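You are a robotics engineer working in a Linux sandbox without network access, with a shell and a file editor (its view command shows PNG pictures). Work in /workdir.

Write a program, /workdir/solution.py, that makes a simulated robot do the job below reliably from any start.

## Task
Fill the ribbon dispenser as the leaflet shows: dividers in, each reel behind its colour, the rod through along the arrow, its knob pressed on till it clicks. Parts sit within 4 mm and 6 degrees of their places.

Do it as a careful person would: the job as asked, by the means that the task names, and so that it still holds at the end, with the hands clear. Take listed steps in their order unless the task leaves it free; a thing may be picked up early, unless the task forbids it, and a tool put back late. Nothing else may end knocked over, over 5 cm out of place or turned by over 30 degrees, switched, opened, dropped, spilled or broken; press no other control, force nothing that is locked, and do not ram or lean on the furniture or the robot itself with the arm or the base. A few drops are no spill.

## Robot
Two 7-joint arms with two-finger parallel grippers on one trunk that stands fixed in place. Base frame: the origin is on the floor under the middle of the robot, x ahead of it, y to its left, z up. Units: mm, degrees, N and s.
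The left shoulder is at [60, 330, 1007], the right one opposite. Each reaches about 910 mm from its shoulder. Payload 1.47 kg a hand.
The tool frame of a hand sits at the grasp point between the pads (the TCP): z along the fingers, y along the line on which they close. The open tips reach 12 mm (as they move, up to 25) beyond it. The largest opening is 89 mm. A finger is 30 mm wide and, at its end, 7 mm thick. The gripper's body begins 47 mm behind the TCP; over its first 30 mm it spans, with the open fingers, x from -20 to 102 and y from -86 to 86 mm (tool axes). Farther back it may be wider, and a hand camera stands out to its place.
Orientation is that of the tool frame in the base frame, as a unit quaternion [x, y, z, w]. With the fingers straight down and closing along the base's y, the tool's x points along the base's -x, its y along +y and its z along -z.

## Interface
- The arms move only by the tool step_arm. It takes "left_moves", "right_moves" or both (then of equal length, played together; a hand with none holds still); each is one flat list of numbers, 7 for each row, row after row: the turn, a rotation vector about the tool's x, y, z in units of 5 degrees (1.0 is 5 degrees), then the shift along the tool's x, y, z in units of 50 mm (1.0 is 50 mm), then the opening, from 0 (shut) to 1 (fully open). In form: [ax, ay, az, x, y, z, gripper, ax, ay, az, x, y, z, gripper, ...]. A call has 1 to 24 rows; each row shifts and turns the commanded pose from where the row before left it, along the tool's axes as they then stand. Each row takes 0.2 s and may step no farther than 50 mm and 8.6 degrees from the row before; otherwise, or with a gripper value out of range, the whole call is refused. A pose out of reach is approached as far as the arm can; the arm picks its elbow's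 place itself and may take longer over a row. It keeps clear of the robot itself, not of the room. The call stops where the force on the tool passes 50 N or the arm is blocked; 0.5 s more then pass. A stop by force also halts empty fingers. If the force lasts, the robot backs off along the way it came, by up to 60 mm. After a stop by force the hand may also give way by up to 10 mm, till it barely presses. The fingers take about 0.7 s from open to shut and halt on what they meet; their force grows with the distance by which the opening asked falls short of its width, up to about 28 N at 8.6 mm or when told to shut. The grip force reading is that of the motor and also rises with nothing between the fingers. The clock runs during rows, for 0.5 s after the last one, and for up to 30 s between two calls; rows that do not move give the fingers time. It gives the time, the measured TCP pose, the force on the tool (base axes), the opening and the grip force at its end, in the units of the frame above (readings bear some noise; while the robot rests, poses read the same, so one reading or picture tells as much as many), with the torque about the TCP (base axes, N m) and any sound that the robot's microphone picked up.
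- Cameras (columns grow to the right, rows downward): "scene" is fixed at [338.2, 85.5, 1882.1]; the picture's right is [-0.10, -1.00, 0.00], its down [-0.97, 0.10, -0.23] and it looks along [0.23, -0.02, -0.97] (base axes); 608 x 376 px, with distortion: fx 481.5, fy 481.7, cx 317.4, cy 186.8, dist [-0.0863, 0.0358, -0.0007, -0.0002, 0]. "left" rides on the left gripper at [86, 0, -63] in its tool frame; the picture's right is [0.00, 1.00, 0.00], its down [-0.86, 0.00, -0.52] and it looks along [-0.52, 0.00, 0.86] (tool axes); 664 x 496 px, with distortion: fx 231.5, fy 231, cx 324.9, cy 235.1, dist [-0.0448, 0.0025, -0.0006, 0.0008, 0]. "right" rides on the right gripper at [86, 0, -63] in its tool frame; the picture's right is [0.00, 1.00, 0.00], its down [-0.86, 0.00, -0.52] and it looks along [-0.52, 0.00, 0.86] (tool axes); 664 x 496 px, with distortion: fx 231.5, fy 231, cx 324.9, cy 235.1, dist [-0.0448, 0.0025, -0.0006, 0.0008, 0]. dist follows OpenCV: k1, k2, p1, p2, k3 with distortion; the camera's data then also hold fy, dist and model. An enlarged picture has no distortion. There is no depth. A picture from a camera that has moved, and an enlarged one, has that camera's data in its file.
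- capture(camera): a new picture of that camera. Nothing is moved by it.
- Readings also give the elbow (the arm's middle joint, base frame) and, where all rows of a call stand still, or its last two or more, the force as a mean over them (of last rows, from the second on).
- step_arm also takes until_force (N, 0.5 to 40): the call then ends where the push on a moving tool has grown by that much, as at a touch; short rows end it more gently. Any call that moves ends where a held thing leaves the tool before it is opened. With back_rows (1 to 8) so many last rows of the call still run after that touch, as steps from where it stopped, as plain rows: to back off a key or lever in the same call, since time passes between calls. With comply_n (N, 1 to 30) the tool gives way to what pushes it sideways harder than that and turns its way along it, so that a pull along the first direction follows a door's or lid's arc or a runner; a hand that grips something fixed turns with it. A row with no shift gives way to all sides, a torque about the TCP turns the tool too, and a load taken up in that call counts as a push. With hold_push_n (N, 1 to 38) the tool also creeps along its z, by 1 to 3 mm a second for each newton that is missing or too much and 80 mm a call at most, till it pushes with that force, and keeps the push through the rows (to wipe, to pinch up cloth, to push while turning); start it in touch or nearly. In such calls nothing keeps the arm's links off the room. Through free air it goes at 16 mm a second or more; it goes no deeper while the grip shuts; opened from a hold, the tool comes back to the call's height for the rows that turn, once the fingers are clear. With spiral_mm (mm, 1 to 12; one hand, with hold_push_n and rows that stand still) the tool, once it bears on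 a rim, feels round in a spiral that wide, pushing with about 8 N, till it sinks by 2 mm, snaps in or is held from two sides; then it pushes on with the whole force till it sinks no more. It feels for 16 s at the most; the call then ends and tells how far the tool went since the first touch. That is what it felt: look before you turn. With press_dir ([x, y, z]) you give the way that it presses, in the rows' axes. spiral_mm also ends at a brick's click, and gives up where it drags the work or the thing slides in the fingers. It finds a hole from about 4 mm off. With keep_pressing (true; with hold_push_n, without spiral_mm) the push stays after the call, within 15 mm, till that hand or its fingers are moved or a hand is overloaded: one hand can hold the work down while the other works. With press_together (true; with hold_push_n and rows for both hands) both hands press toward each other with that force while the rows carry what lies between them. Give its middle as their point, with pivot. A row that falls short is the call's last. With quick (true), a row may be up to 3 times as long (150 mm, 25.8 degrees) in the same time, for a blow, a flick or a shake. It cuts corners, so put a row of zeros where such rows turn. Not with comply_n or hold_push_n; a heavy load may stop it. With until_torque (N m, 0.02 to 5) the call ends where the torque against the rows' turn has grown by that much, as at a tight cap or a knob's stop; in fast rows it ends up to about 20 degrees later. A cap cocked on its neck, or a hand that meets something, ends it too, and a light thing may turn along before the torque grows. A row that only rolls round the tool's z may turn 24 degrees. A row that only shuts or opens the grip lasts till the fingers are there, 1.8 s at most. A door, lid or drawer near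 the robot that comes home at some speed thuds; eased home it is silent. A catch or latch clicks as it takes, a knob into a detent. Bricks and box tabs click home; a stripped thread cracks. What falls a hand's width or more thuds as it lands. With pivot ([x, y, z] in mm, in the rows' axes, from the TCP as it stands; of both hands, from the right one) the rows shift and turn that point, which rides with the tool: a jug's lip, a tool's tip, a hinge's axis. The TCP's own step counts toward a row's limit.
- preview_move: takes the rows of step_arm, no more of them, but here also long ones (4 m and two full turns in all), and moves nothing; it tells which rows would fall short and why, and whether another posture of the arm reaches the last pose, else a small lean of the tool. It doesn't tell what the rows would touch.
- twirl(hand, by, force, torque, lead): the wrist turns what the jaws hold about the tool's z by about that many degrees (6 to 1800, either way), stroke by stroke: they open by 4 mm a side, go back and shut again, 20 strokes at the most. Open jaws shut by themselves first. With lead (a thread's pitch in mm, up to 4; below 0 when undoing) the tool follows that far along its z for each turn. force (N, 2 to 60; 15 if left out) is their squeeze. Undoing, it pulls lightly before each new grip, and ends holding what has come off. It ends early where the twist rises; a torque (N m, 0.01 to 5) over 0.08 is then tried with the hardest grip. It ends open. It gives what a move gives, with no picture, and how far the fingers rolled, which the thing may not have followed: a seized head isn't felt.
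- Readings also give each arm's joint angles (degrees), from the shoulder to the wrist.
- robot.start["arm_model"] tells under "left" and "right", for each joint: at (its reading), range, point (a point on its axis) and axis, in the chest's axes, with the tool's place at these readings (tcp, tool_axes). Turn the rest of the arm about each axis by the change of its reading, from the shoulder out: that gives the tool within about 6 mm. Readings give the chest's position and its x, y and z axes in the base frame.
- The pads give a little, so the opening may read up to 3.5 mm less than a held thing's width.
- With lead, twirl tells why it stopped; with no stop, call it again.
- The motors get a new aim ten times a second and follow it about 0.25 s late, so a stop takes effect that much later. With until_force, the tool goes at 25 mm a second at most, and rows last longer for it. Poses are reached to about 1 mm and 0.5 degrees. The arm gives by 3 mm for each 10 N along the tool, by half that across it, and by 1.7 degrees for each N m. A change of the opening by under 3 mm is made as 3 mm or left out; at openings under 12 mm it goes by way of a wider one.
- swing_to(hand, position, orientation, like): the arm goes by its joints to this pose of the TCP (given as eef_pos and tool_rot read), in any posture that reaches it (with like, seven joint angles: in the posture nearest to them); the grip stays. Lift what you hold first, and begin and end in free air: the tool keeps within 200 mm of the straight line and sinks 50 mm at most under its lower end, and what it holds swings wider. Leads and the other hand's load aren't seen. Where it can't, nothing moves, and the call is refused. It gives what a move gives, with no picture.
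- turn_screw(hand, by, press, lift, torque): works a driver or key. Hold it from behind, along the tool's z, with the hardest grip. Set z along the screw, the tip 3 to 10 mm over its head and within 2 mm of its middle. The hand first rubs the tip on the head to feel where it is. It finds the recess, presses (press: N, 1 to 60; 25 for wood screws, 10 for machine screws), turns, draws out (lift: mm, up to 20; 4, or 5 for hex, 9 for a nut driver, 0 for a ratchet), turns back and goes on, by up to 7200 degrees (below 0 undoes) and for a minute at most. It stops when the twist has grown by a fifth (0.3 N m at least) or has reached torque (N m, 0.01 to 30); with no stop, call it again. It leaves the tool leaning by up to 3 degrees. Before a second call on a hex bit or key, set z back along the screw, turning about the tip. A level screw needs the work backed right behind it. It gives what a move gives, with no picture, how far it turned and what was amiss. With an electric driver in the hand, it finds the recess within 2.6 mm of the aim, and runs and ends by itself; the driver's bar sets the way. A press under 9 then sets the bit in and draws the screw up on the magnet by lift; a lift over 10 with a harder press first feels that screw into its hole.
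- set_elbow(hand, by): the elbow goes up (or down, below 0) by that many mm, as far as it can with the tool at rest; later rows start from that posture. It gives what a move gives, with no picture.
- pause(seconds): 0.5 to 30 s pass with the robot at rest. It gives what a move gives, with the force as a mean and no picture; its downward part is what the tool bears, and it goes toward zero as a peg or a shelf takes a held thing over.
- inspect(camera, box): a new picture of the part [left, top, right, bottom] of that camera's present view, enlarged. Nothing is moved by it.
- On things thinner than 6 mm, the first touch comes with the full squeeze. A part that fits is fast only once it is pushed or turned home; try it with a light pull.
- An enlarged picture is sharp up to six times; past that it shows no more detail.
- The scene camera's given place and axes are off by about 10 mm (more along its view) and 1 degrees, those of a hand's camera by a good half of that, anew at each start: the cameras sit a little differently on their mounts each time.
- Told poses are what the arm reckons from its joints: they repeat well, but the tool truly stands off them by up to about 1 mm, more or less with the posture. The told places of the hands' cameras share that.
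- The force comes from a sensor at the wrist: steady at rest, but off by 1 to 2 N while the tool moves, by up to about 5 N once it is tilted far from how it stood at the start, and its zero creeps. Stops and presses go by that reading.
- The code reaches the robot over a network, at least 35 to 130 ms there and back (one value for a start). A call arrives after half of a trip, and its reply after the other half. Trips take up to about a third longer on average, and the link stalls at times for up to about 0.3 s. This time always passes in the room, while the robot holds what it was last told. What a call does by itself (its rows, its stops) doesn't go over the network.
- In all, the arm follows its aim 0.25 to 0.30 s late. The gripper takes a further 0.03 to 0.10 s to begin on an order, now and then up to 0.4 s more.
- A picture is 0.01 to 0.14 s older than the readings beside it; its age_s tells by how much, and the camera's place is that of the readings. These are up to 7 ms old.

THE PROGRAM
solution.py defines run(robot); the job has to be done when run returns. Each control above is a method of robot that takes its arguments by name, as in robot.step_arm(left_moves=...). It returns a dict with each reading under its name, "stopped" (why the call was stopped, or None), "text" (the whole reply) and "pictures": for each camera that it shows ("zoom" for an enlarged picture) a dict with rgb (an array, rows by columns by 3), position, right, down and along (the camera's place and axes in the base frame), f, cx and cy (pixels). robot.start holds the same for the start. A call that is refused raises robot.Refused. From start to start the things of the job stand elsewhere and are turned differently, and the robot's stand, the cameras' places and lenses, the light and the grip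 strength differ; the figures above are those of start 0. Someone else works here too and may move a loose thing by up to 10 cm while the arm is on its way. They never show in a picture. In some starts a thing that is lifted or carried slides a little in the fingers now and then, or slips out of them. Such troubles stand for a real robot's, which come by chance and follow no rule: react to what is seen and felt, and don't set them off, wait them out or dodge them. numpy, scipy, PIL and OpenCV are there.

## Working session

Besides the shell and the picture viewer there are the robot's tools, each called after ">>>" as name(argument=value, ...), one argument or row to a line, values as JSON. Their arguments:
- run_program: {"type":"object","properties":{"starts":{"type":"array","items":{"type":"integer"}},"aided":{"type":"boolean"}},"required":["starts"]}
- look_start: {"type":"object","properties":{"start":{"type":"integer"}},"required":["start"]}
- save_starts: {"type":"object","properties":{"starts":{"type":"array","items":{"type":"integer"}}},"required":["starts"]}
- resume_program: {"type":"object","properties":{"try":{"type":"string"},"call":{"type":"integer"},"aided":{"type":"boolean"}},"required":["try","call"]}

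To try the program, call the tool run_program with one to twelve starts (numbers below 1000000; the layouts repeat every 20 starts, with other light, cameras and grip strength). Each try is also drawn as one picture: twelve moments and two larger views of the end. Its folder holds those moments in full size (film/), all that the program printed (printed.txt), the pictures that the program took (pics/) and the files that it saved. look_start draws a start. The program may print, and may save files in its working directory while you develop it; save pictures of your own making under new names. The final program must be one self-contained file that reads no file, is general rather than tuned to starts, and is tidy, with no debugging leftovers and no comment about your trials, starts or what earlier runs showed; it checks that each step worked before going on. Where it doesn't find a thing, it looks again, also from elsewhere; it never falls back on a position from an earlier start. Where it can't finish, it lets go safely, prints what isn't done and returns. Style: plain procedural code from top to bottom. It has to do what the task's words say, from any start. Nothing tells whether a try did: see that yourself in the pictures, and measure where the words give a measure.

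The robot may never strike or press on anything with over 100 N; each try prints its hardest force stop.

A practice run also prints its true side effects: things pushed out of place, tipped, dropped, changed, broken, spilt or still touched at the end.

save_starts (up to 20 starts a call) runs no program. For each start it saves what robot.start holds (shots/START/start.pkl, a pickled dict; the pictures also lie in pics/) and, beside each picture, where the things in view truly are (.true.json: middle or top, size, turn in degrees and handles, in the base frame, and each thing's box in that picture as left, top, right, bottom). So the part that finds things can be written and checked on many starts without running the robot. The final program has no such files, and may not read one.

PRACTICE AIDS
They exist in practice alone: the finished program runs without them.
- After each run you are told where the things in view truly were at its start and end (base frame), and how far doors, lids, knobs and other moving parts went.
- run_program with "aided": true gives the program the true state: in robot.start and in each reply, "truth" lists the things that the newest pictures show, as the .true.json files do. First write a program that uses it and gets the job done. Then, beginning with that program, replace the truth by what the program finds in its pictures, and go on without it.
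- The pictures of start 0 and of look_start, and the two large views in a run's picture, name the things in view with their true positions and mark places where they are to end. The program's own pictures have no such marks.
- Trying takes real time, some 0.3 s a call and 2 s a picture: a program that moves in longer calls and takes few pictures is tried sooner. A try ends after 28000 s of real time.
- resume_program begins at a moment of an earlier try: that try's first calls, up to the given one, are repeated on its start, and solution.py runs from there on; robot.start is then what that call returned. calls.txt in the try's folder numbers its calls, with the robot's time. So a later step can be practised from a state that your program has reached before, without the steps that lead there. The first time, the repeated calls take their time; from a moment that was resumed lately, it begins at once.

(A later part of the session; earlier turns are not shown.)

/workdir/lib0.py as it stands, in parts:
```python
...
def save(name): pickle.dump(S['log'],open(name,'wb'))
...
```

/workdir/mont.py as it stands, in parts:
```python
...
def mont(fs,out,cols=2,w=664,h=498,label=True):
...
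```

```bash
cd /workdir && cat src/c_robot.py
```

```text
# ---------------------------------------------------------------- the robot

HANDS = ("left", "right")
SIDE = {"left": 1, "right": -1}
OTHER = {"left": "right", "right": "left"}
MOUNT = pose((86, 0, -63), (0, -31.17, 0)) @ pose(turn=(0, 0, 90))
TROUBLES = (RuntimeError, ValueError, cv2.error)
STATE = {}


def call(name, **arguments):
    try:
        reply = getattr(STATE["robot"], name)(**arguments)
    except STATE["robot"].Refused as refusal:
        raise RuntimeError(f"{name} was refused: {refusal}") from refusal
    STATE["reading"].update(reply)
    return reply


def reading(hand, what):
    return STATE["reading"][f"{hand}_{what}"]


def tool(hand):
    return pose(reading(hand, "eef_pos"), Rotation.from_quat(reading(hand, "tool_rot")).as_rotvec(degrees=True))


def aimed(at, heading, pitch=0):
    """Tool pose with the fingers down and the camera toward the heading; pitch leans the fingers that way."""
    return pose(at, (0, 0, heading)) @ pose(turn=(180, 0, 0)) @ pose(turn=(0, pitch, 0))


def grasp(tips, heading, pitch, width):
    """The tool pose that has the finger tips at that place once they are shut on that width."""
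    return aimed(tips, heading, pitch) @ pose((0, 0, -tip_reach(width)))


def shifted(m, by):
    return pose(by) @ m


def heading_of(m):
    return bearing(m[:3, 1]) + 90


def from_shoulder(hand, m):
    return m[:3, 3] - (60, SIDE[hand] * 330, 1007)


def twist(hand, m):
    """About how far the last joint stands from the middle of its range."""
    return wrap(heading_of(m) - bearing(from_shoulder(hand, m)))


def stretch(hand, m):
    """How far the arm has to stretch for a tool pose; it ends at about 640."""
    wrist = from_shoulder(hand, m) - 247 * m[:3, 2]
    along = wrist @ m[:3, 2]
    return float(np.hypot(along, norm(wrist - along * m[:3, 2]) - 76))


def chain(hand, angles):
    """The tool pose at these joint angles, and a point on each joint's axis with its direction."""
    start = STATE["robot"].start
    model = start["arm_model"][hand]
    m, end = pose(start["chest position"]), pose(model["tcp"])
    m[:3, :3], end[:3, :3] = np.transpose(start["chest axes"]), np.transpose(model["tool_axes"])
    points, axes = [], []
    for point, axis, change in zip(np.array(model["point"]), unit(model["axis"]), np.subtract(angles, model["at"])):
        points.append(apply(m, point))
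        axes.append(m[:3, :3] @ axis)
        m = m @ pose(point, axis * change) @ pose(-point)
    return m @ end, np.array(points), np.array(axes)


def posture(hand, goal):
    """Joint angles for a tool pose with the elbow up, or None if there are none."""
    side = SIDE[hand]
    angles = np.array([-side * bearing(from_shoulder(hand, goal)), 20, 0, 110, 0, 55, side * twist(hand, goal)])
    for _ in range(25):
        m, points, axes = chain(hand, angles)
        miss = np.r_[goal[:3, 3] - m[:3, 3], 4 * turn_of(goal @ inv(m))]
        rate = np.vstack([np.radians(np.cross(axes, m[:3, 3] - points)).T, 4 * axes.T])
        pull = np.array([0, 0, 0.05, 0, 0.005, 0, 0])
        step = np.linalg.solve(rate.T @ rate + np.diag(pull + 0.02), rate.T @ miss - pull * angles)
        angles = angles + step / max(1, abs(step).max() / 20)
    low, high = np.transpose(STATE["robot"].start["arm_model"][hand]["range"])
    return angles if norm(miss) < 3 and (angles > low + 5).all() and (angles < high - 5).all() else None


def aim(hand):
    """The pose that the arm was last told, from which its next rows count."""
    return STATE["aim"][hand]


def note_aim(hand, told):
    """Keep track of the told pose, drawn toward the reading so that errors don't add up. True if the arm got there."""
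    off = inv(told) @ tool(hand)
    there = norm(off[:3, 3]) < 3 and norm(turn_of(off)) < 1.5
    STATE["aim"][hand] = told @ pose(off[:3, 3] / 2, turn_of(off) / 2) if there else tool(hand)
    return there


def route(hand, start, heading, goals, step):
    """The poses along straight lines through the goals, turning from that heading the way that the wrist allows."""
    way = [start]
    for goal in goals:
        start, end = way[-1], bearing(from_shoulder(hand, goal)) + twist(hand, goal)
        lean = pose(turn=(0, 0, -heading)) @ start
        change = turn_of(inv(lean) @ pose(turn=(0, 0, -end)) @ goal)
        count = int(np.ceil(max(norm((goal - start)[:3, 3]) / step, (abs(end - heading) + norm(change)) / 8, 1)))
        for share in np.arange(1, count + 1) / count:
            way.append(pose(turn=(0, 0, heading + (end - heading) * share)) @ lean @ pose(turn=change * share))
            way[-1][:3, 3] = (start + (goal - start) * share)[:3, 3]
        heading = end
    return way


def move(hand, *goals, opening=None, step=45, rest=2, **options):
    """Go through the goals and stand still for some rows. True if the hand got to the last goal."""
    if opening is not None:
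        STATE["opening"][hand] = float(np.clip(opening / 89, 0, 1))
    middle = bearing(from_shoulder(hand, aim(hand))) + SIDE[hand] * reading(hand, "joint angles")[6]
    way = route(hand, aim(hand), middle + wrap(heading_of(aim(hand)) - middle), goals, step)
    way += way[-1:] * rest
    for first in range(0, len(way) - 1, 24):
        part = way[first:first + 25]
        rows = [inv(a) @ b for a, b in zip(part, part[1:])]
        flat = [float(v) for row in rows for v in (*turn_of(row) / 5, *row[:3, 3] / 50, STATE["opening"][hand])]
        reply = call("step_arm", **{f"{hand}_moves": flat}, **options)
        STATE["heard"] += reply["text"]
        if reply["stopped"]:
            fine = [shifted(a, (b - a)[:3, 3] * t) for a, b in zip(part, part[1:]) for t in np.linspace(0, 1, 30)]
            note_aim(hand, min(fine, key=lambda m: norm((m - tool(hand))[:3, 3])))
            return False
        if not note_aim(hand, part[-1]) and norm((part[-1] - tool(hand))[:3, 3]) > 10:
            return False
    return norm((way[-1] - tool(hand))[:3, 3]) < 3


def go(hand, *goals, **options):
    """A move that has to get there."""
    if not move(hand, *goals, **options):
        raise RuntimeError(f"the {hand} hand was stopped, or lost what it held")


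def jaws(hand, opening, **options):
    move(hand, opening=opening, rest=3, **options)
    return reading(hand, "gripper_width")


def above(m):
    """The same tool pose at a height where nothing stands."""
    return shifted(m, (0, 0, max(0, STATE["table"] + 165 - m[2, 3])))


def reaches(hand, goal):
    """Whether the arm gets to this tool pose and to above it, with its wrist bent and clear of the trunk."""
    x, y, _ = apply(goal, (0, 0, -247))
    if not 175 < stretch(hand, goal) < 630 or (x < 250 and SIDE[hand] * y < 150):
        return False
    return all(angles is not None and angles[5] > 5 for angles in (posture(hand, m) for m in (goal, above(goal))))


def failures(m):
    """How often something went wrong at about this tool pose."""
    return sum(norm((m - old)[:3, 3]) < 15 and norm(turn_of(inv(old) @ m)) < 25 for old in STATE["failed"])


def setbacks(m):
    """How often, up to four times, something went wrong near this place."""
    return min(sum(norm((old - m)[:3, 3]) < 60 for old in STATE["failed"]), 4)


def crossing(hand, start, goal):
    """The poses by which the arm gets across, turning on the way, after it or before. It must not run out of reach,
    swing against the wall or straighten its wrist."""
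    heading = bearing(from_shoulder(hand, start)) + twist(hand, start)
    for goals in ([goal], [shifted(start, (goal - start)[:3, 3]), goal], [shifted(goal, (start - goal)[:3, 3]), goal]):
        way = route(hand, start, heading, goals, 60)
        if all(170 < stretch(hand, m) < 633 and apply(m, outposts(60))[:, 1].max() < STATE["wall"] for m in way):
            bends = [90 if angles is None else angles[5] for angles in (posture(hand, m) for m in (*way[::2], goal))]
            if min(bends) > min(13, bends[0] - 2, bends[-1] - 2):
                return way
    return []


def swing(hand, goal):
    """Go by the joints to a pose in free air, ending with the elbow up."""
    call("swing_to", hand=hand, position=goal[:3, 3].tolist(), like=posture(hand, goal).tolist(),
         orientation=Rotation.from_matrix(goal[:3, :3]).as_quat().tolist())
    if not note_aim(hand, goal):
        raise RuntimeError(f"the {hand} arm was stopped on its way")


def travel(hand, goal, opening=None):
    """With an empty hand: go up to where nothing stands, across by the joints, and down to the goal."""
    start, end = above(aim(hand)), above(goal)
    angles = posture(hand, end)
    if angles is None or posture(hand, goal) is None:
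        raise RuntimeError(f"the {hand} arm does not reach {goal[:3, 3].round()}")
    if norm((goal - aim(hand))[:3, 3]) < 2 and norm(turn_of(inv(goal) @ aim(hand))) < 1:
        return None if opening in (None, 89 * STATE["opening"][hand]) else jaws(hand, opening)
    STATE["failed"].append(goal)
    if start[2, 3] > aim(hand)[2, 3] + 3:
        move(hand, start, rest=0)
    if norm((end - start)[:3, 3]) > 60 or abs(angles - reading(hand, "joint angles")).max() > 25:
        swing(hand, end)
    go(hand, end, goal, opening=opening, step=35)
    STATE["failed"].pop()


def park(hand):
    travel(hand, aimed((430, STATE["workplace"][1, 3] / 2 + SIDE[hand] * 460, 1000), 0, 10))


def viewpoint(target, heading, slope, distance, upward=5):
    """The tool pose from which the camera sees the target along that heading, sloping so far from straight down.
    It keeps far enough for the fingers to clear what stands on the table."""
    m, sight = aimed((0, 0, 0), heading, slope + upward), aimed((0, 0, 0), heading, slope)[:3, 2]
    distance = max(distance, (target[2] - STATE["table"] - 192) / sight[2])
    return shifted(m, target - distance * sight - apply(m, MOUNT[:3, 3]))


def look(hand, shape=None, at=None, margin=15, box=(0, 0, 664, 496)):
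    """A picture from the hand's camera, enlarged on a shape if one is given."""
    now = tool(hand)
    camera = now @ STATE["mount"][hand]
    if shape is not None:
        lens = STATE["robot"].start["pictures"][hand]
        points = apply(inv(camera) @ at, np.vstack(shape["corners"]))
        flat = points[:, :2] / np.maximum(points[:, 2:], 20)
        flat *= np.maximum(1 - 0.04 * (flat ** 2).sum(1, keepdims=True), 0.8)
        flat = flat * lens["f"] + (lens["cx"], lens["cy"])
        spare = margin * lens["f"] / max(points[:, 2].mean(), 20)
        low, high = np.clip(flat.min(0) - spare, 0, (664, 496)), np.clip(flat.max(0) + spare, 0, (664, 496))
        half = np.clip(max((high - low) / (4, 3)), 28, 165) * np.array([2, 1.5])
        middle = np.clip((low + high) / 2, half, (664, 496) - half)
        box = (*middle - half, *middle + half)
    picture = call("inspect", camera=hand, box=[int(v) for v in box])["pictures"]["zoom"]
    rgb = picture["rgb"].astype(np.float32) / STATE["white"][hand]
    view = {"rgb": cv2.GaussianBlur(rgb, (0, 0), 0.8), "tints": {}, "size": np.array(rgb.shape[1::-1]),
            "hsv": cv2.cvtColor(cv2.GaussianBlur(rgb, (0, 0), 1.2) / 255, cv2.COLOR_RGB2HSV),
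            "f": picture["f"], "centre": np.array([picture["cx"], picture["cy"]]), "camera": camera,
            "hidden by": [(bulk(reading(h, "gripper_width")), tool(h)) for h in HANDS]}
    return {**view, "over frame": silhouette(view, FRAME, STATE["frame"], 0, view["size"]) > 0}


def calibrate(hand):
    """Find how the camera sits on the hand from the fingers in its pictures, and its colour cast: roughly from the
    gripper's white body, then from the green mat."""
    for place in ((540, 230, 980), (500, 130, 1020), (520, 350, 1020)):
        travel(hand, aimed(np.array(place) * (1, SIDE[hand], 1), 0, 35))
        view = look(hand)
        body = np.median(view["rgb"][440:490, 260:400], axis=(0, 1))
        hue, saturation, _ = cv2.split(cv2.cvtColor(view["rgb"] / body, cv2.COLOR_RGB2HSV))
        green = view["rgb"][(abs(hue - 145) < 50) & (abs(saturation - 0.32) < 0.18)]
        if len(green) < 5000:
            continue
        cast = np.median(green, axis=0) / MAT
        STATE["white"][hand] *= cast / cast.mean()
        sights = []
        for opening, box in ((89, (130, 215, 530, 495)), (45, (190, 240, 470, 450)), (13, (130, 215, 530, 495)),
                             (13, (220, 250, 440, 415))):
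            width = jaws(hand, opening)
            sights.append(({**look(hand, box=box), "camera": MOUNT, "hidden by": []}, gripper(width)))
        at, _ = fit(sights[:3], np.eye(4), (6, 6, 6, 0, 0, 0), "finger", (8, 6, 4, 3, 2))
        at, share = fit(sights, at, (4, 4, 4, 0.7, 0.7, 0.7), "finger", (3, 2, 1.2, 1.2, 0.6, 0.4, 0.3, 0.2, 0.2, 0.2))
        if share > 0.6 and norm(turn_of(at)) < 2.3:
            STATE["mount"][hand] = inv(at) @ MOUNT
            return
    raise RuntimeError(f"the {hand} camera does not show its fingers and the mat clearly")
```

```bash
cd /workdir && cat src/d_find.py
```

```text
# ---------------------------------------------------------------- finding things

# For each kind of part: which hand puts it in, with which grip on what width; its width across, its play in the seat,
# how far from there along the rod's line it comes free, and the least share of its outline that shows there; the ways
# in which it may lie about; how else it can be pinched (the middle, closing along y, the width and how far the tips
# go past it), and be put on the mat.
KINDS = {
    "divider": {"shape": DIVIDER, "colour": "brown", "hand": "left", "grip": grasp((0, 0, -6), 90, 15, 4),
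                "width": 4, "across": 61.8, "play": (2, 1, 1, 1, 2, 1), "entry": 0, "faint": 0.36,
                "tilts": (0, 90, 25, 45, 65), "spins": (0, 90, 180, 270), "step": 15, "patch": (10, 18, 0.12),
                "pinches": ((pose((0, 0, -6)), 61.8, 3), (pose((0, 0, -3), (0, 0, 90)), 4, 0),
                            (pose((0, 0, -3), (90, 0, 0)), 46, 3)),
                "rests": ((0, 0, 0), (0, 90, 0), (0, -90, 0), (90, 0, 0), (-90, 0, 0))},
    "reel": {"shape": REEL, "hand": "right", "grip": grasp((0, 0, -8.5), 180, 0, 52),
             "width": 52, "across": 52, "play": (3, 1, 1, 0, 3, 4), "entry": 0, "faint": 0.09,
             "tilts": (0, 90, 22, 45, 68), "spins": (0,), "step": 15, "patch": (10, 18, 0.12),
             "pinches": ((pose(), 52, 11), (pose(turn=(0, 0, 90)), 20, 3)),
             "rests": ((0, 0, 0), (0, 90, 0), (0, -90, 0))},
    "rod": {"shape": ROD, "colour": "timber", "hand": "left", "grip": grasp((-7, 0, -8), 180, 0, 22),
            "width": 22, "across": 22, "play": (3, 0.5, 0.5, 0, 0.2, 0.2), "entry": -ROD_LENGTH - 25, "faint": 0.14,
            "tilts": (0,), "spins": (0,), "step": 3, "patch": (5, 10, 0.6), "pinches": (), "rests": ()},
    "knob": {"shape": KNOB, "colour": "brown", "hand": "right", "grip": grasp((8, 0, -5.3), 180, 15, 22),
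             "width": 22, "across": 22, "play": (3, 0.5, 0.5, 0, 1, 1), "entry": 24, "faint": 0.36,
             "tilts": (0, 90, 45), "spins": (0,), "step": 15, "patch": (5, 13, 0.5),
             "pinches": ((pose(), 22, 5),), "rests": ((0, 0, 0), (0, 90, 0), (0, -90, 0))},
    "frame": {"shape": FRAME, "colour": "frame", "width": 74, "tilts": (0,), "spins": (0,), "step": 4,
              "patch": (30, 90, 0.12)}}
CELL = 4
GRID = np.stack(np.meshgrid(np.arange(100, 1000, CELL), np.arange(-900, 900, CELL), indexing="ij"), -1)


def new_part(name, kind, x, y, **more):
    """A part with its seat along the frame, and the place across the table where the search for it begins."""
    return {**KINDS[kind], "name": name, "kind": kind, "seat": pose((x, 0, 0)), "taken": False, "home": False,
            "near": np.array([STATE["front"] + 170, y]), "nudges": 0, **more}


def cells(points):
    index = np.round((points[..., :2] - GRID[0, 0]) / CELL).astype(int)
    return tuple(np.moveaxis(np.clip(index, 0, np.array(GRID.shape[:2]) - 1), -1, 0))


def over_frame(points, margin):
    """Which points lie over the frame, or that near to it."""
    local = (points[..., :2] - STATE["frame"][:2, 3]) @ STATE["frame"][:2, :2]
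    return (abs(local) < (HALF + margin, 37 + margin)).all(-1)


def in_line(margin):
    """The cells of the table over which the rod comes in and the knob is put on."""
    local = apply(inv(STATE["workplace"]), np.dstack([GRID, np.full(GRID.shape[:2], STATE["table"])]))
    return (abs(local[..., 1]) < margin) & (-HALF - ROD_LENGTH - 80 < local[..., 0]) & (local[..., 0] < HALF + 60)


def assembly(but=None):
    """The shapes and poses of the frame and of what sits in it, and of what the hands hold."""
    things = [(part, STATE["frame"] @ part["seat"]) for part in STATE["seated"].values()]
    things += [(part, tool(hand) @ held) for hand, (part, held) in STATE["held"].items()]
    return [(part["shape"], at) for part, at in things if part["name"] != but]


def overlook(hand, y, ahead=120, box=(90, 0, 574, 363)):
    """Look down on the table. Note by the colours how high things stand: mat, tray floor, rims and racks, or parts."""
    park(OTHER[hand])
    travel(hand, aimed((STATE["front"] + ahead, y, STATE["table"] + 280), 0, 24 - 0.075 * ahead), 89)
    view = look(hand, box=box)
    points = np.dstack([GRID, np.full(GRID.shape[:2], STATE["table"])])
    pixels = project(view, points)
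    seen = ((pixels > 20) & (pixels < view["size"] - 20)).all(2)
    for shape, at in view["hidden by"]:
        seen[seen] = ~blocked(shape, apply(inv(at), points[seen]), apply(inv(at), view["camera"][:3, 3]))
    tall = cv2.GaussianBlur(np.max([tint(view, colour) for colour in ("brown", *RIBBONS)], axis=0), (0, 0), 2)
    mat, (_, saturation, value) = tint(view, "mat") > 0.5, cv2.split(view["hsv"])
    bright = value > 1.2 * value[mat].sum() / max(mat.sum(), 1)
    low = np.float32(np.select([mat, saturation > 0.18, bright], [0, 29, 14], 3))
    STATE["heights"][seen] = np.where(sample(tall, pixels) > 0.3, 62, cv2.medianBlur(sample(low, pixels), 3))[seen]
    return view


def survey():
    """Find the table's front edge, its two ends and the foot of the leaflet; look again if little was seen."""
    mat = np.zeros(GRID.shape[:2], bool)
    for _ in range(3):
        for hand in HANDS:
            overlook(hand, SIDE[hand] * 230, box=(0, 0, 664, 496))
            mat |= cv2.morphologyEx(np.uint8(STATE["heights"] < 1), cv2.MORPH_OPEN, np.ones((3, 3), np.uint8)) > 0
        STATE["heights"] = np.where(mat, 0, np.maximum(STATE["heights"], 3))
        x, y = GRID[mat].T
        if (abs(y) < 150).sum() < 200:
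            raise RuntimeError("the mat is not to be seen")
        ends = [x[y == line].max() for line in np.unique(y[abs(y) < 150])]
        STATE.update(front=np.percentile(x, 0.5) - 15, back=np.percentile(ends, 30), wall=np.percentile(y, 99.5),
                     end=np.percentile(y, 0.2) - 15)
        if STATE["back"] > STATE["front"] + 320:
            break


def paint(view, part):
    """How surely each pixel has the part's colour; the frame also has those of the reels in it."""
    reels = [other["colour"] for other in STATE["seated"].values() if other["kind"] == "reel"]
    return np.max([tint(view, c) for c in (("timber", *reels) if part["kind"] == "frame" else (part["colour"],))], 0)


def guesses(view, part):
    """For each patch of the part's colour on the table, the poses whose silhouettes suit it best.
    The rod is looked for by its brown head. A part that was in the hand may have fallen into the frame, so
    what lies there comes first then, and otherwise last."""
    image = paint(view, part)
    for shape, at in assembly(part["name"]) if part["kind"] != "frame" else ():
        if shape is not FRAME:
            image[silhouette(view, shape, at, 0, view["size"]) > 0] = 0
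    sign = image * tint(view, "brown") if part["kind"] == "rod" else image
    blur, reach, least = part["patch"]
    heat = cv2.GaussianBlur(sign, (0, 0), blur)
    peaks = np.argwhere((heat == cv2.dilate(heat, np.ones((2 * blur + 1,) * 2, np.uint8))) & (heat > least))
    turns = [pose(turn=(0, 0, yaw)) @ pose(turn=(0, tilt, 0)) @ pose(turn=(spin, 0, 0))
             for tilt in part["tilts"] for spin in part["spins"] for yaw in range(0, 360, part["step"])]
    turns = [shifted(m, (0, 0, STATE["table"] + 3 - lowest(part["shape"], m))) for m in turns]
    found = []
    for x, y, _ in on_level(view, peaks[:, ::-1], STATE["table"] + 25):
        if STATE["front"] < x < STATE["back"] + 20 and STATE["end"] < y < STATE["wall"]:
            tried = [likeness(view, image, part["shape"], shifted(m, (x, y, 0)), reach) for m in turns]
            tried.sort(key=lambda t: -t[0] - 0.08 * rests(t[1]))
            if tried[0][0] > 0.35:
                poses = [at for score, at in tried if score > 0.6 * tried[0][0]]
                stray = (part["kind"] != "frame" and over_frame(poses[0][:3, 3], 0)) * (1 if part["taken"] else -1)
                found.append((tried[0][0] + 0.4 * stray - norm(part["near"] - (x, y)) / 600, poses))
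    return [poses for _, poses in sorted(found, key=lambda f: -f[0])]


def rests(at, within=3):
    """Whether a part stands upright or lies flat, rather than leans."""
    return max(at[2, 2], abs(at[2, 0])) > np.cos(np.radians(within))


def levelled(at):
    """The nearest pose that stands upright or lies flat."""
    axis = max(at[:3, 2], at[:3, 0], -at[:3, 0], key=lambda a: a[2])
    return pose(at[:3, 3], unit(np.cross(axis, (0, 0, 1))) * lean_of(axis)) @ pose(turn=turn_of(at))


def doubt(part, at, level):
    """The freedom of a fit, in the part's axes. What rests on something keeps near its height and stays level."""
    if part["kind"] == "rod":
        return level, level, level / 2, 0, 3, level / 2
    if not rests(at):
        return np.full(6, level)
    upward = abs(at[2, :3])
    return (*level - (level - 2.5) * upward, *0.5 + level * 0.7 * upward)


def hiders(part, at):
    """What may hide a part: the assembly, and the rack of a standing divider."""
    return assembly(part["name"]) + [(RACK, at)] * int(part["kind"] == "divider" and at[2, 2] > 0.95)


def novelty(views, at, others):
    """The share of a divider's edges that show, in any colour, where the frame and what sits in it have none."""
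    shown = count = 0
    for view in views:
        m = match_edges(view, DIVIDER, at, "brown", 0.7, [*others, *view["hidden by"]])
        count += max(0.8 * len(seen_edges(view, DIVIDER, at, ())[0]), 8)
        if "known" not in view:
            view["known"] = np.vstack([np.hstack(seen_edges(view, *other, ())[1:3]) for other in others])
        if m:
            gaps, normals = (m["pixels"][:, None] - view["known"][:, :2]) / m["zoom"][0], view["known"][:, 2:]
            old = (abs((gaps * normals).sum(2)) < 1.2) & (np.linalg.norm(gaps, axis=2) < 3.5)
            new = ~(old & (abs(m["normals"] @ normals.T) > 0.94)).any(1)
            shown += (new & (m["sharp"] > 0.5) & (abs(m["offset"]) < 1.2 * m["zoom"])).sum()
    return min(shown / count, 1)


def judge(views, part, guess):
    """Fit a guess to the views; what comes out nearly level is tried again as level.
    Gives the pose and a score that is high where all of it is seen and makes sense."""
    at, share = fit([(view, part["shape"]) for view in views], guess, doubt(part, guess, 12), part["colour"],
                    (8,) + COARSE, hiders(part, guess))
    if rests(at, 6) and not rests(guess):
        return judge(views, part, levelled(at))
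    points = apply(at, part["shape"]["edges"][:, :3])
    pixels = project(views[0], points)
    share *= min(1, 0.3 + ((pixels > 0) & (pixels < views[0]["size"])).all(1).mean())
    if part["kind"] == "rod":
        head = silhouette(views[0], KNOB, at @ pose((-9, 0, 0)), 0, views[0]["size"]) > 0
        share *= min(1, 1.4 * tint(views[0], "brown")[head].sum() / max(head.sum(), 1))
    if part["kind"] == "frame":
        body = silhouette(views[0], FRAME, at, 0, views[0]["size"]) > 0
        share *= min(1, 2 * paint(views[0], part)[body].sum() / max(body.sum(), 1))
    inside = part["kind"] not in ("frame", "rod") and over_frame(at[:3, 3], -10)
    if inside and part["kind"] == "divider":
        share = 0.3 * share + 0.75 * novelty(views, at, assembly(part["name"]))
    possible = 10 * inside - 6 < lowest(part["shape"], at) - STATE["table"] < 70
    for shape, m in assembly(part["name"]) if part["kind"] != "frame" else ():
        possible &= not overlaps(shape, m, points, -3) and (shape is not part["shape"] or norm((m - at)[:3, 3]) > 8)
        possible &= shape is not DIVIDER or not all(overlaps(shape, m @ pose((x, 0, -3)), points, -1) for x in (-3, 3))
    return at, possible * (share + 0.1 * rests(guess))


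def recognise(views, part, poses):
    """Judge the best few unlike poses. While none is plainly right, try more: slid along, nearer, in any attitude.
    The knob looks much the same from all sides, so it is always tried turned too."""
    found = [judge(views, part, guess) for guess in unlike(poses)]
    if part["kind"] == "knob":
        at = max(found, key=lambda f: f[1])[0]
        found += [judge(views, part, pose(at[:3, 3], (0, 0, yaw))) for yaw in range(0, 180, 30)]
    for last in (False, True):
        at, score = max(found, key=lambda f: f[1])
        if score > 0.97:
            break
        if part["kind"] == "frame":
            tries = [at @ pose((x, 0, 0)) for x in (-13, 13, -26, 26, -39, 39)]
        elif last and part["rests"]:
            tries = unlike(rummage(views, part["shape"], part["colour"], at[:3, 3], assembly(part["name"])))
        else:
            ways = [(at, -7), (at, 7), (at, 14), (levelled(at), 0), (levelled(at), 14)]
            tries = [shifted(m, d * unit((views[0]["camera"] - m)[:3, 3])) for m, d in ways]
        found += [judge(views, part, guess) for guess in tries]
    return max(found, key=lambda f: f[1])


def unlike(poses):
    """The first few poses that are turned differently."""
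    chosen = []
    for at in poses:
        if len(chosen) < 6 and all(abs(at[:3, 0] @ m[:3, 0]) < 0.95 or abs(at[:3, 2] @ m[:3, 2]) < 0.9 for m in chosen):
            chosen.append(at)
    return chosen


def review(view, part, at):
    """Fit a part again to a close view. It has to be where it was found; what leans needs the earlier views too.
    A divider in its rack shows little of itself from there, so it keeps the heading that it was found with."""
    others, freedom = hiders(part, at), np.array(doubt(part, at, 4))
    if rests(at):
        freedom *= np.repeat((0.5, 0.1 if part["kind"] == "divider" else 1), 3)
        return fit([(view, part["shape"])], at, freedom, part["colour"], COARSE[3:], others)
    share = fit([(view, part["shape"])], at, freedom, part["colour"], COARSE[1:], others)[1]
    sights = [(v, part["shape"]) for v in (view, *STATE["views"])]
    return fit(sights, at, freedom, part["colour"], COARSE[2:], others)[0], share


def find(part):
    """Search the table for a part, beginning where it should be, and see it from two sides."""
    places = part["near"][1] + np.array([70, -100, 240, -270, 410, -440, 580, -610, 750])
    for ahead, y in product((120, 50), dict.fromkeys(np.clip(places, STATE["end"] + 130, STATE["wall"] - 130))):
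        hand = "left" if y > 0 else "right"
        for poses in guesses(overlook(hand, y, ahead), part)[:4]:
            views = [look(hand, part["shape"], poses[0], 25)]
            at, share = recognise(views, part, poses)
            if share < 0.45:
                continue
            seen_from = views[0]["camera"][1, 3] - at[1, 3]
            aside = at[1, 3] + 95 * (-np.sign(seen_from) if abs(seen_from) > 40 else SIDE[hand])
            aside = aside if aside < STATE["wall"] - 110 else at[1, 3] - 95
            inside = over_frame(at[:3, 3], 0) and part["kind"] != "frame"
            move(hand, aimed((STATE["front"] + (30 if inside else 100), aside, STATE["table"] + 190), 0, 15))
            views.append(look(hand, part["shape"], at, 25))
            at, share = recognise(views, part, [at] + poses)
            if share > 0.62:
                part["near"], STATE["views"] = at[:2, 3], views
                return at
            overlook(hand, y, ahead)
    raise RuntimeError(f"the {part['name']} is not to be found")


def fit_frame(views, spreads=COARSE):
    freedom = (4, 4, 1, 0.15, 0.15, 3) if spreads is COARSE else (1, 1, 1, 0.15, 0.15, 0.5)
    return fit([(view, FRAME) for view in views], STATE["frame"], freedom, "frame", spreads, assembly("frame"))


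def locate_frame(hand, least=0.6):
    """Fit the frame where it was last seen; it may have slid along a little, but has to be there still."""
    view = look(hand, FRAME, STATE["frame"], 28)
    for reach in (16, 48):
        tries = [STATE["frame"] @ pose((x, 0, 0)) for x in sorted(range(-reach, reach + 1, 8), key=abs)]
        at, share = best_fit([(view, FRAME)], tries, (4, 4, 1, 0.15, 0.15, 3), "frame", assembly("frame"))
        if share > 0.75:
            break
    if share < least:
        raise RuntimeError("the frame is not where it was")
    STATE["frame"] = at
    return view


def witness(hand, shape, at):
    """A close picture by the free hand, its camera placed by the frame so that it agrees with the other arm's."""
    frame = STATE["frame"]
    views = [locate_frame(hand), look(hand, shape, at, 22)]
    offset = frame @ inv(fit_frame(views, FINE)[0])
    if norm(apply(offset, frame[:3, 3]) - frame[:3, 3]) > 5:
        raise RuntimeError("the two cameras see the frame at different places")
    STATE["frame"] = frame
    return [{**view, "camera": offset @ view["camera"]} for view in views]


def vantages(target, ways, distance):
    """Each hand and tool pose from which the target can be seen in one of these ways: heading, slope and upward."""
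    places = [viewpoint(target, heading, slope, distance, upward) for heading, slope, upward in ways]
    hands = [next((hand for hand in (HANDS if m[1, 3] > 0 else HANDS[::-1]) if reaches(hand, m)), None) for m in places]
    return [(hand, m) for hand, m in zip(hands, places) if hand and not snags(m, 89, STATE["heights"]) + failures(m)]


def read_label():
    """Read the frame's -y side. Gives the colours along its x and which way the arrow points, or None."""
    heading = bearing(STATE["frame"][:3, 1])
    ways = ((heading, 45, 15), (heading + 180, -46, 33), (heading + 180, -36, 30), (heading, 35, 15))
    for hand, place in vantages(apply(STATE["frame"], (0, -37, -20)), ways, 230)[:2]:
        park(OTHER[hand])
        travel(hand, place, 89)
        view = locate_frame(hand, 0.45)
        spots = np.array([(x, -37, z) for x in (-8, -4, 0, 4, 8) for z in (-22, -20, -18)])
        pixels = project(view, apply(STATE["frame"], spots + np.outer(BAYS, (1, 0, 0))[:, None]))
        rgb = np.median(sample(view["rgb"], pixels), axis=1)
        hue, saturation, _ = cv2.cvtColor(rgb[None], cv2.COLOR_RGB2HSV)[0].T
        misses = abs(wrap(hue[:, None] - [COLOURS[colour][0] for colour in RIBBONS]))
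        order = linear_sum_assignment(misses ** 2)[1]
        if misses[range(6), order].max() > 20 or saturation.min() < 0.25:
            continue
        spots = np.array([(x, -37, z) for z in np.arange(-35, -26, 0.5) for x in (37, 38, 39, 40, 41)])
        ends = sample(view["hsv"], project(view, apply(STATE["frame"], [spots * (k, 1, 1) for k in (1, -1)])))[..., 2]
        ink = 1 - ends.mean(1) / np.percentile(ends, 90, axis=1)
        if abs(ink[0] - ink[1]) > 0.06:
            return [RIBBONS[i] for i in order], np.sign(ink[0] - ink[1])
    return None


def face_hole(part, at):
    """Look at the ends of the lying knob, as far as a camera gets to them, and turn its pose so the hole is at -x."""
    if abs(at[2, 0]) > 0.6:
        return at
    votes = []
    for sign, end in ((1, at), (-1, at @ ABOUT)):
        ways = [(bearing(end[:3, 0]) + turn, slope, upward) for turn, slope, upward in
                ((0, 40, 5), (180, -38, 30), (25, 40, 5), (-25, 40, 5), (0, 28, 5), (135, -40, 30), (225, -40, 30))]
        for hand, place in vantages(at[:3, 3], ways, 220)[:1]:
            park(OTHER[hand])
            travel(hand, place, 89)
            view = look(hand, KNOB, end, 15)
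            end, share = fit([(view, KNOB)], end, (4, 4, 3, 0, 2, 6), "brown", COARSE, assembly(part["name"]))
            rings = [[(-9.5, r * np.cos(a), r * np.sin(a)) for a in np.linspace(0, np.pi, 9)] for r in (2.5, 7.2)]
            middle, ring = np.median(sample(view["hsv"], project(view, apply(end, rings)))[..., 2], axis=1)
            votes += [sign * (0.72 - middle / ring)] * (share > 0.4)
    if not votes:
        raise RuntimeError("the knob's ends are not to be seen")
    return at if sum(votes) > 0 else at @ ABOUT
```

```bash
cd /workdir && python3 -c "
from PIL import Image
import glob
for n in ('721','705','704','692'):
    im=Image.open(f'runs/054_start240/pics/{n}_zoom.png'); print(n, im.size)
ims=[Image.open(f'runs/054_start240/pics/{n}_zoom.png').convert('RGB') for n in ('721','705','704','692')]
W=1300
o=Image.new('RGB',(1340,1000))
for i,im in enumerate(ims):
    im.thumbnail((670,500)); o.paste(im,((i%2)*670,(i//2)*500))
o.save('my/m240.png')
"
```

```text
721 (664, 498)
705 (664, 498)
704 (664, 498)
692 (664, 498)
```

View /workdir/my/m240.png

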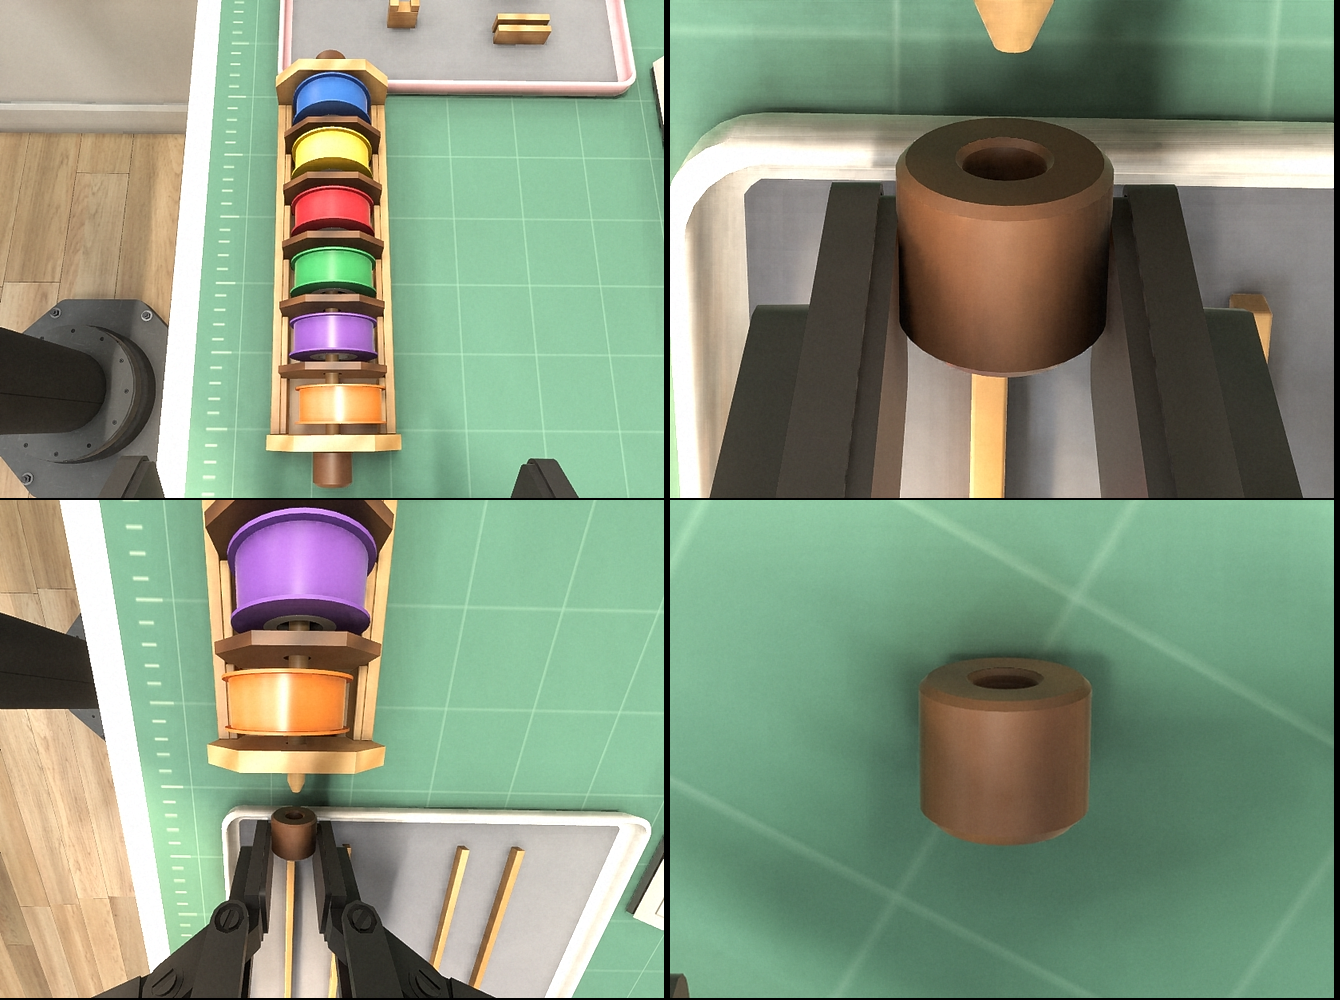

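```bash
cd /workdir && cat piccall.py | head -30; cat mont.py | head -40; ls runs/054_start240/pics/*.png | sed 's/.*\///' | tr '\n' ' ' | tail -c 900
```

```text
import sys,glob
r=sys.argv[1]; L=[l.split() for l in open('runs/%s/calls.txt'%r)]
P=sorted(glob.glob('runs/%s/pics/*_zoom.png'%r)); I=[l for l in L if l[-1]=='inspect']
for n in sys.argv[2:]:
    k=next(i for i,p in enumerate(P) if '/%03d_'%int(n) in p); c=int(I[k][0]); print(n,' '.join('%s:%s:%s'%(l[0],l[1],l[-1][:2]) for l in L[c-1:c+8]))
import sys,cv2,numpy as np,glob
def mont(fs,out,cols=2,w=664,h=498,label=True):
    ims=[]
    for f in fs:
        a=cv2.imread(f) if isinstance(f,str) else f
        s=min(w/a.shape[1],h/a.shape[0]); b=np.zeros((h,w,3),np.uint8)
        a=cv2.resize(a,None,fx=s,fy=s,interpolation=cv2.INTER_AREA if s<1 else cv2.INTER_CUBIC)[:h,:w]; b[:a.shape[0],:a.shape[1]]=a
        if label and isinstance(f,str): cv2.putText(b,f.split('/')[-1][:-4],(4,14),0,.5,(0,255,255),1)
        ims.append(b)
    while len(ims)%cols: ims.append(np.zeros_like(ims[0]))
    cv2.imwrite(out,np.vstack([np.hstack(ims[i:i+cols]) for i in range(0,len(ims),cols)]))
if __name__=='__main__':
    run=glob.glob('/workdir/runs/%03d_*'%int(sys.argv[1]))[0]
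    out=sys.argv[2]; cols=int(sys.argv[3])
    fs=[sorted(glob.glob(run+'/pics/%03d_*.png'%int(n)))[0] for n in sys.argv[4:]]
    w=min(664,1400//cols)
    mont(fs,out,cols,w,w*3//4)
ng 434_zoom.png 443_zoom.png 446_zoom.png 447_zoom.png 449_zoom.png 452_zoom.png 458_zoom.png 462_zoom.png 470_zoom.png 473_zoom.png 474_zoom.png 476_zoom.png 479_zoom.png 486_zoom.png 489_zoom.png 497_zoom.png 500_zoom.png 501_zoom.png 503_zoom.png 506_zoom.png 514_zoom.png 517_zoom.png 525_zoom.png 528_zoom.png 529_zoom.png 531_zoom.png 535_zoom.png 542_zoom.png 545_zoom.png 546_zoom.png 548_zoom.png 551_zoom.png 562_zoom.png 565_zoom.png 573_zoom.png 578_zoom.png 579_zoom.png 581_zoom.png 584_zoom.png 589_zoom.png 593_zoom.png 600_zoom.png 608_zoom.png 609_zoom.png 611_zoom.png 614_zoom.png 615_zoom.png 618_zoom.png 621_zoom.png 630_zoom.png 631_zoom.png 634_zoom.png 635_zoom.png 636_zoom.png 641_zoom.png 642_zoom.png 645_zoom.png 646_zoom.png 647_zoom.png 673_zoom.png 676_zoom.png 677_zoom.png 679_zoom.png 682_zoom.png 686_zoom.png 692_zoom.png 704_zoom.png 705_zoom.png 721_zoom.png 
```

```bash
cd /workdir && python3 -c "
from mont import mont
fs=['runs/054_start240/pics/%03d_zoom.png'%n for n in (578,579,581,584,589,593,630,634,641,645,673,686)]
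mont(fs,'my/m240b.png',4,350,262)
"; python3 piccall.py 054_start240 578 584 630 673 704 721
```

```text
578 524:906.3:in 525:906.6:in 526:909.3:st 527:909.4:in 528:914.7:sw 529:916.5:st 530:916.7:in 531:918.0:st 532:924.1:sw
584 530:916.7:in 531:918.0:st 532:924.1:sw 533:926.0:st 534:926.1:in 535:928.1:st 536:930.4:sw 537:932.8:st 538:932.9:in
630 574:997.6:in 575:998.2:in 576:1001.4:sw 577:1002.9:st 578:1003.0:in 579:1003.6:in 580:1003.8:in 581:1010.0:st 582:1011.0:st
673 615:1083.3:in 616:1088.0:sw 617:1089.4:st 618:1089.5:in 619:1089.8:in 620:1092.5:st 621:1092.6:in 622:1096.7:sw 623:1098.2:st
704 645:1145.1:in 646:1145.5:in 647:1146.9:st 648:1149.6:st 649:1151.0:st 650:1152.5:st 651:1154.2:st 652:1156.0:st 653:1158.5:st
721 662:1172.2:in 663:1175.7:sw 664:1177.2:st
```

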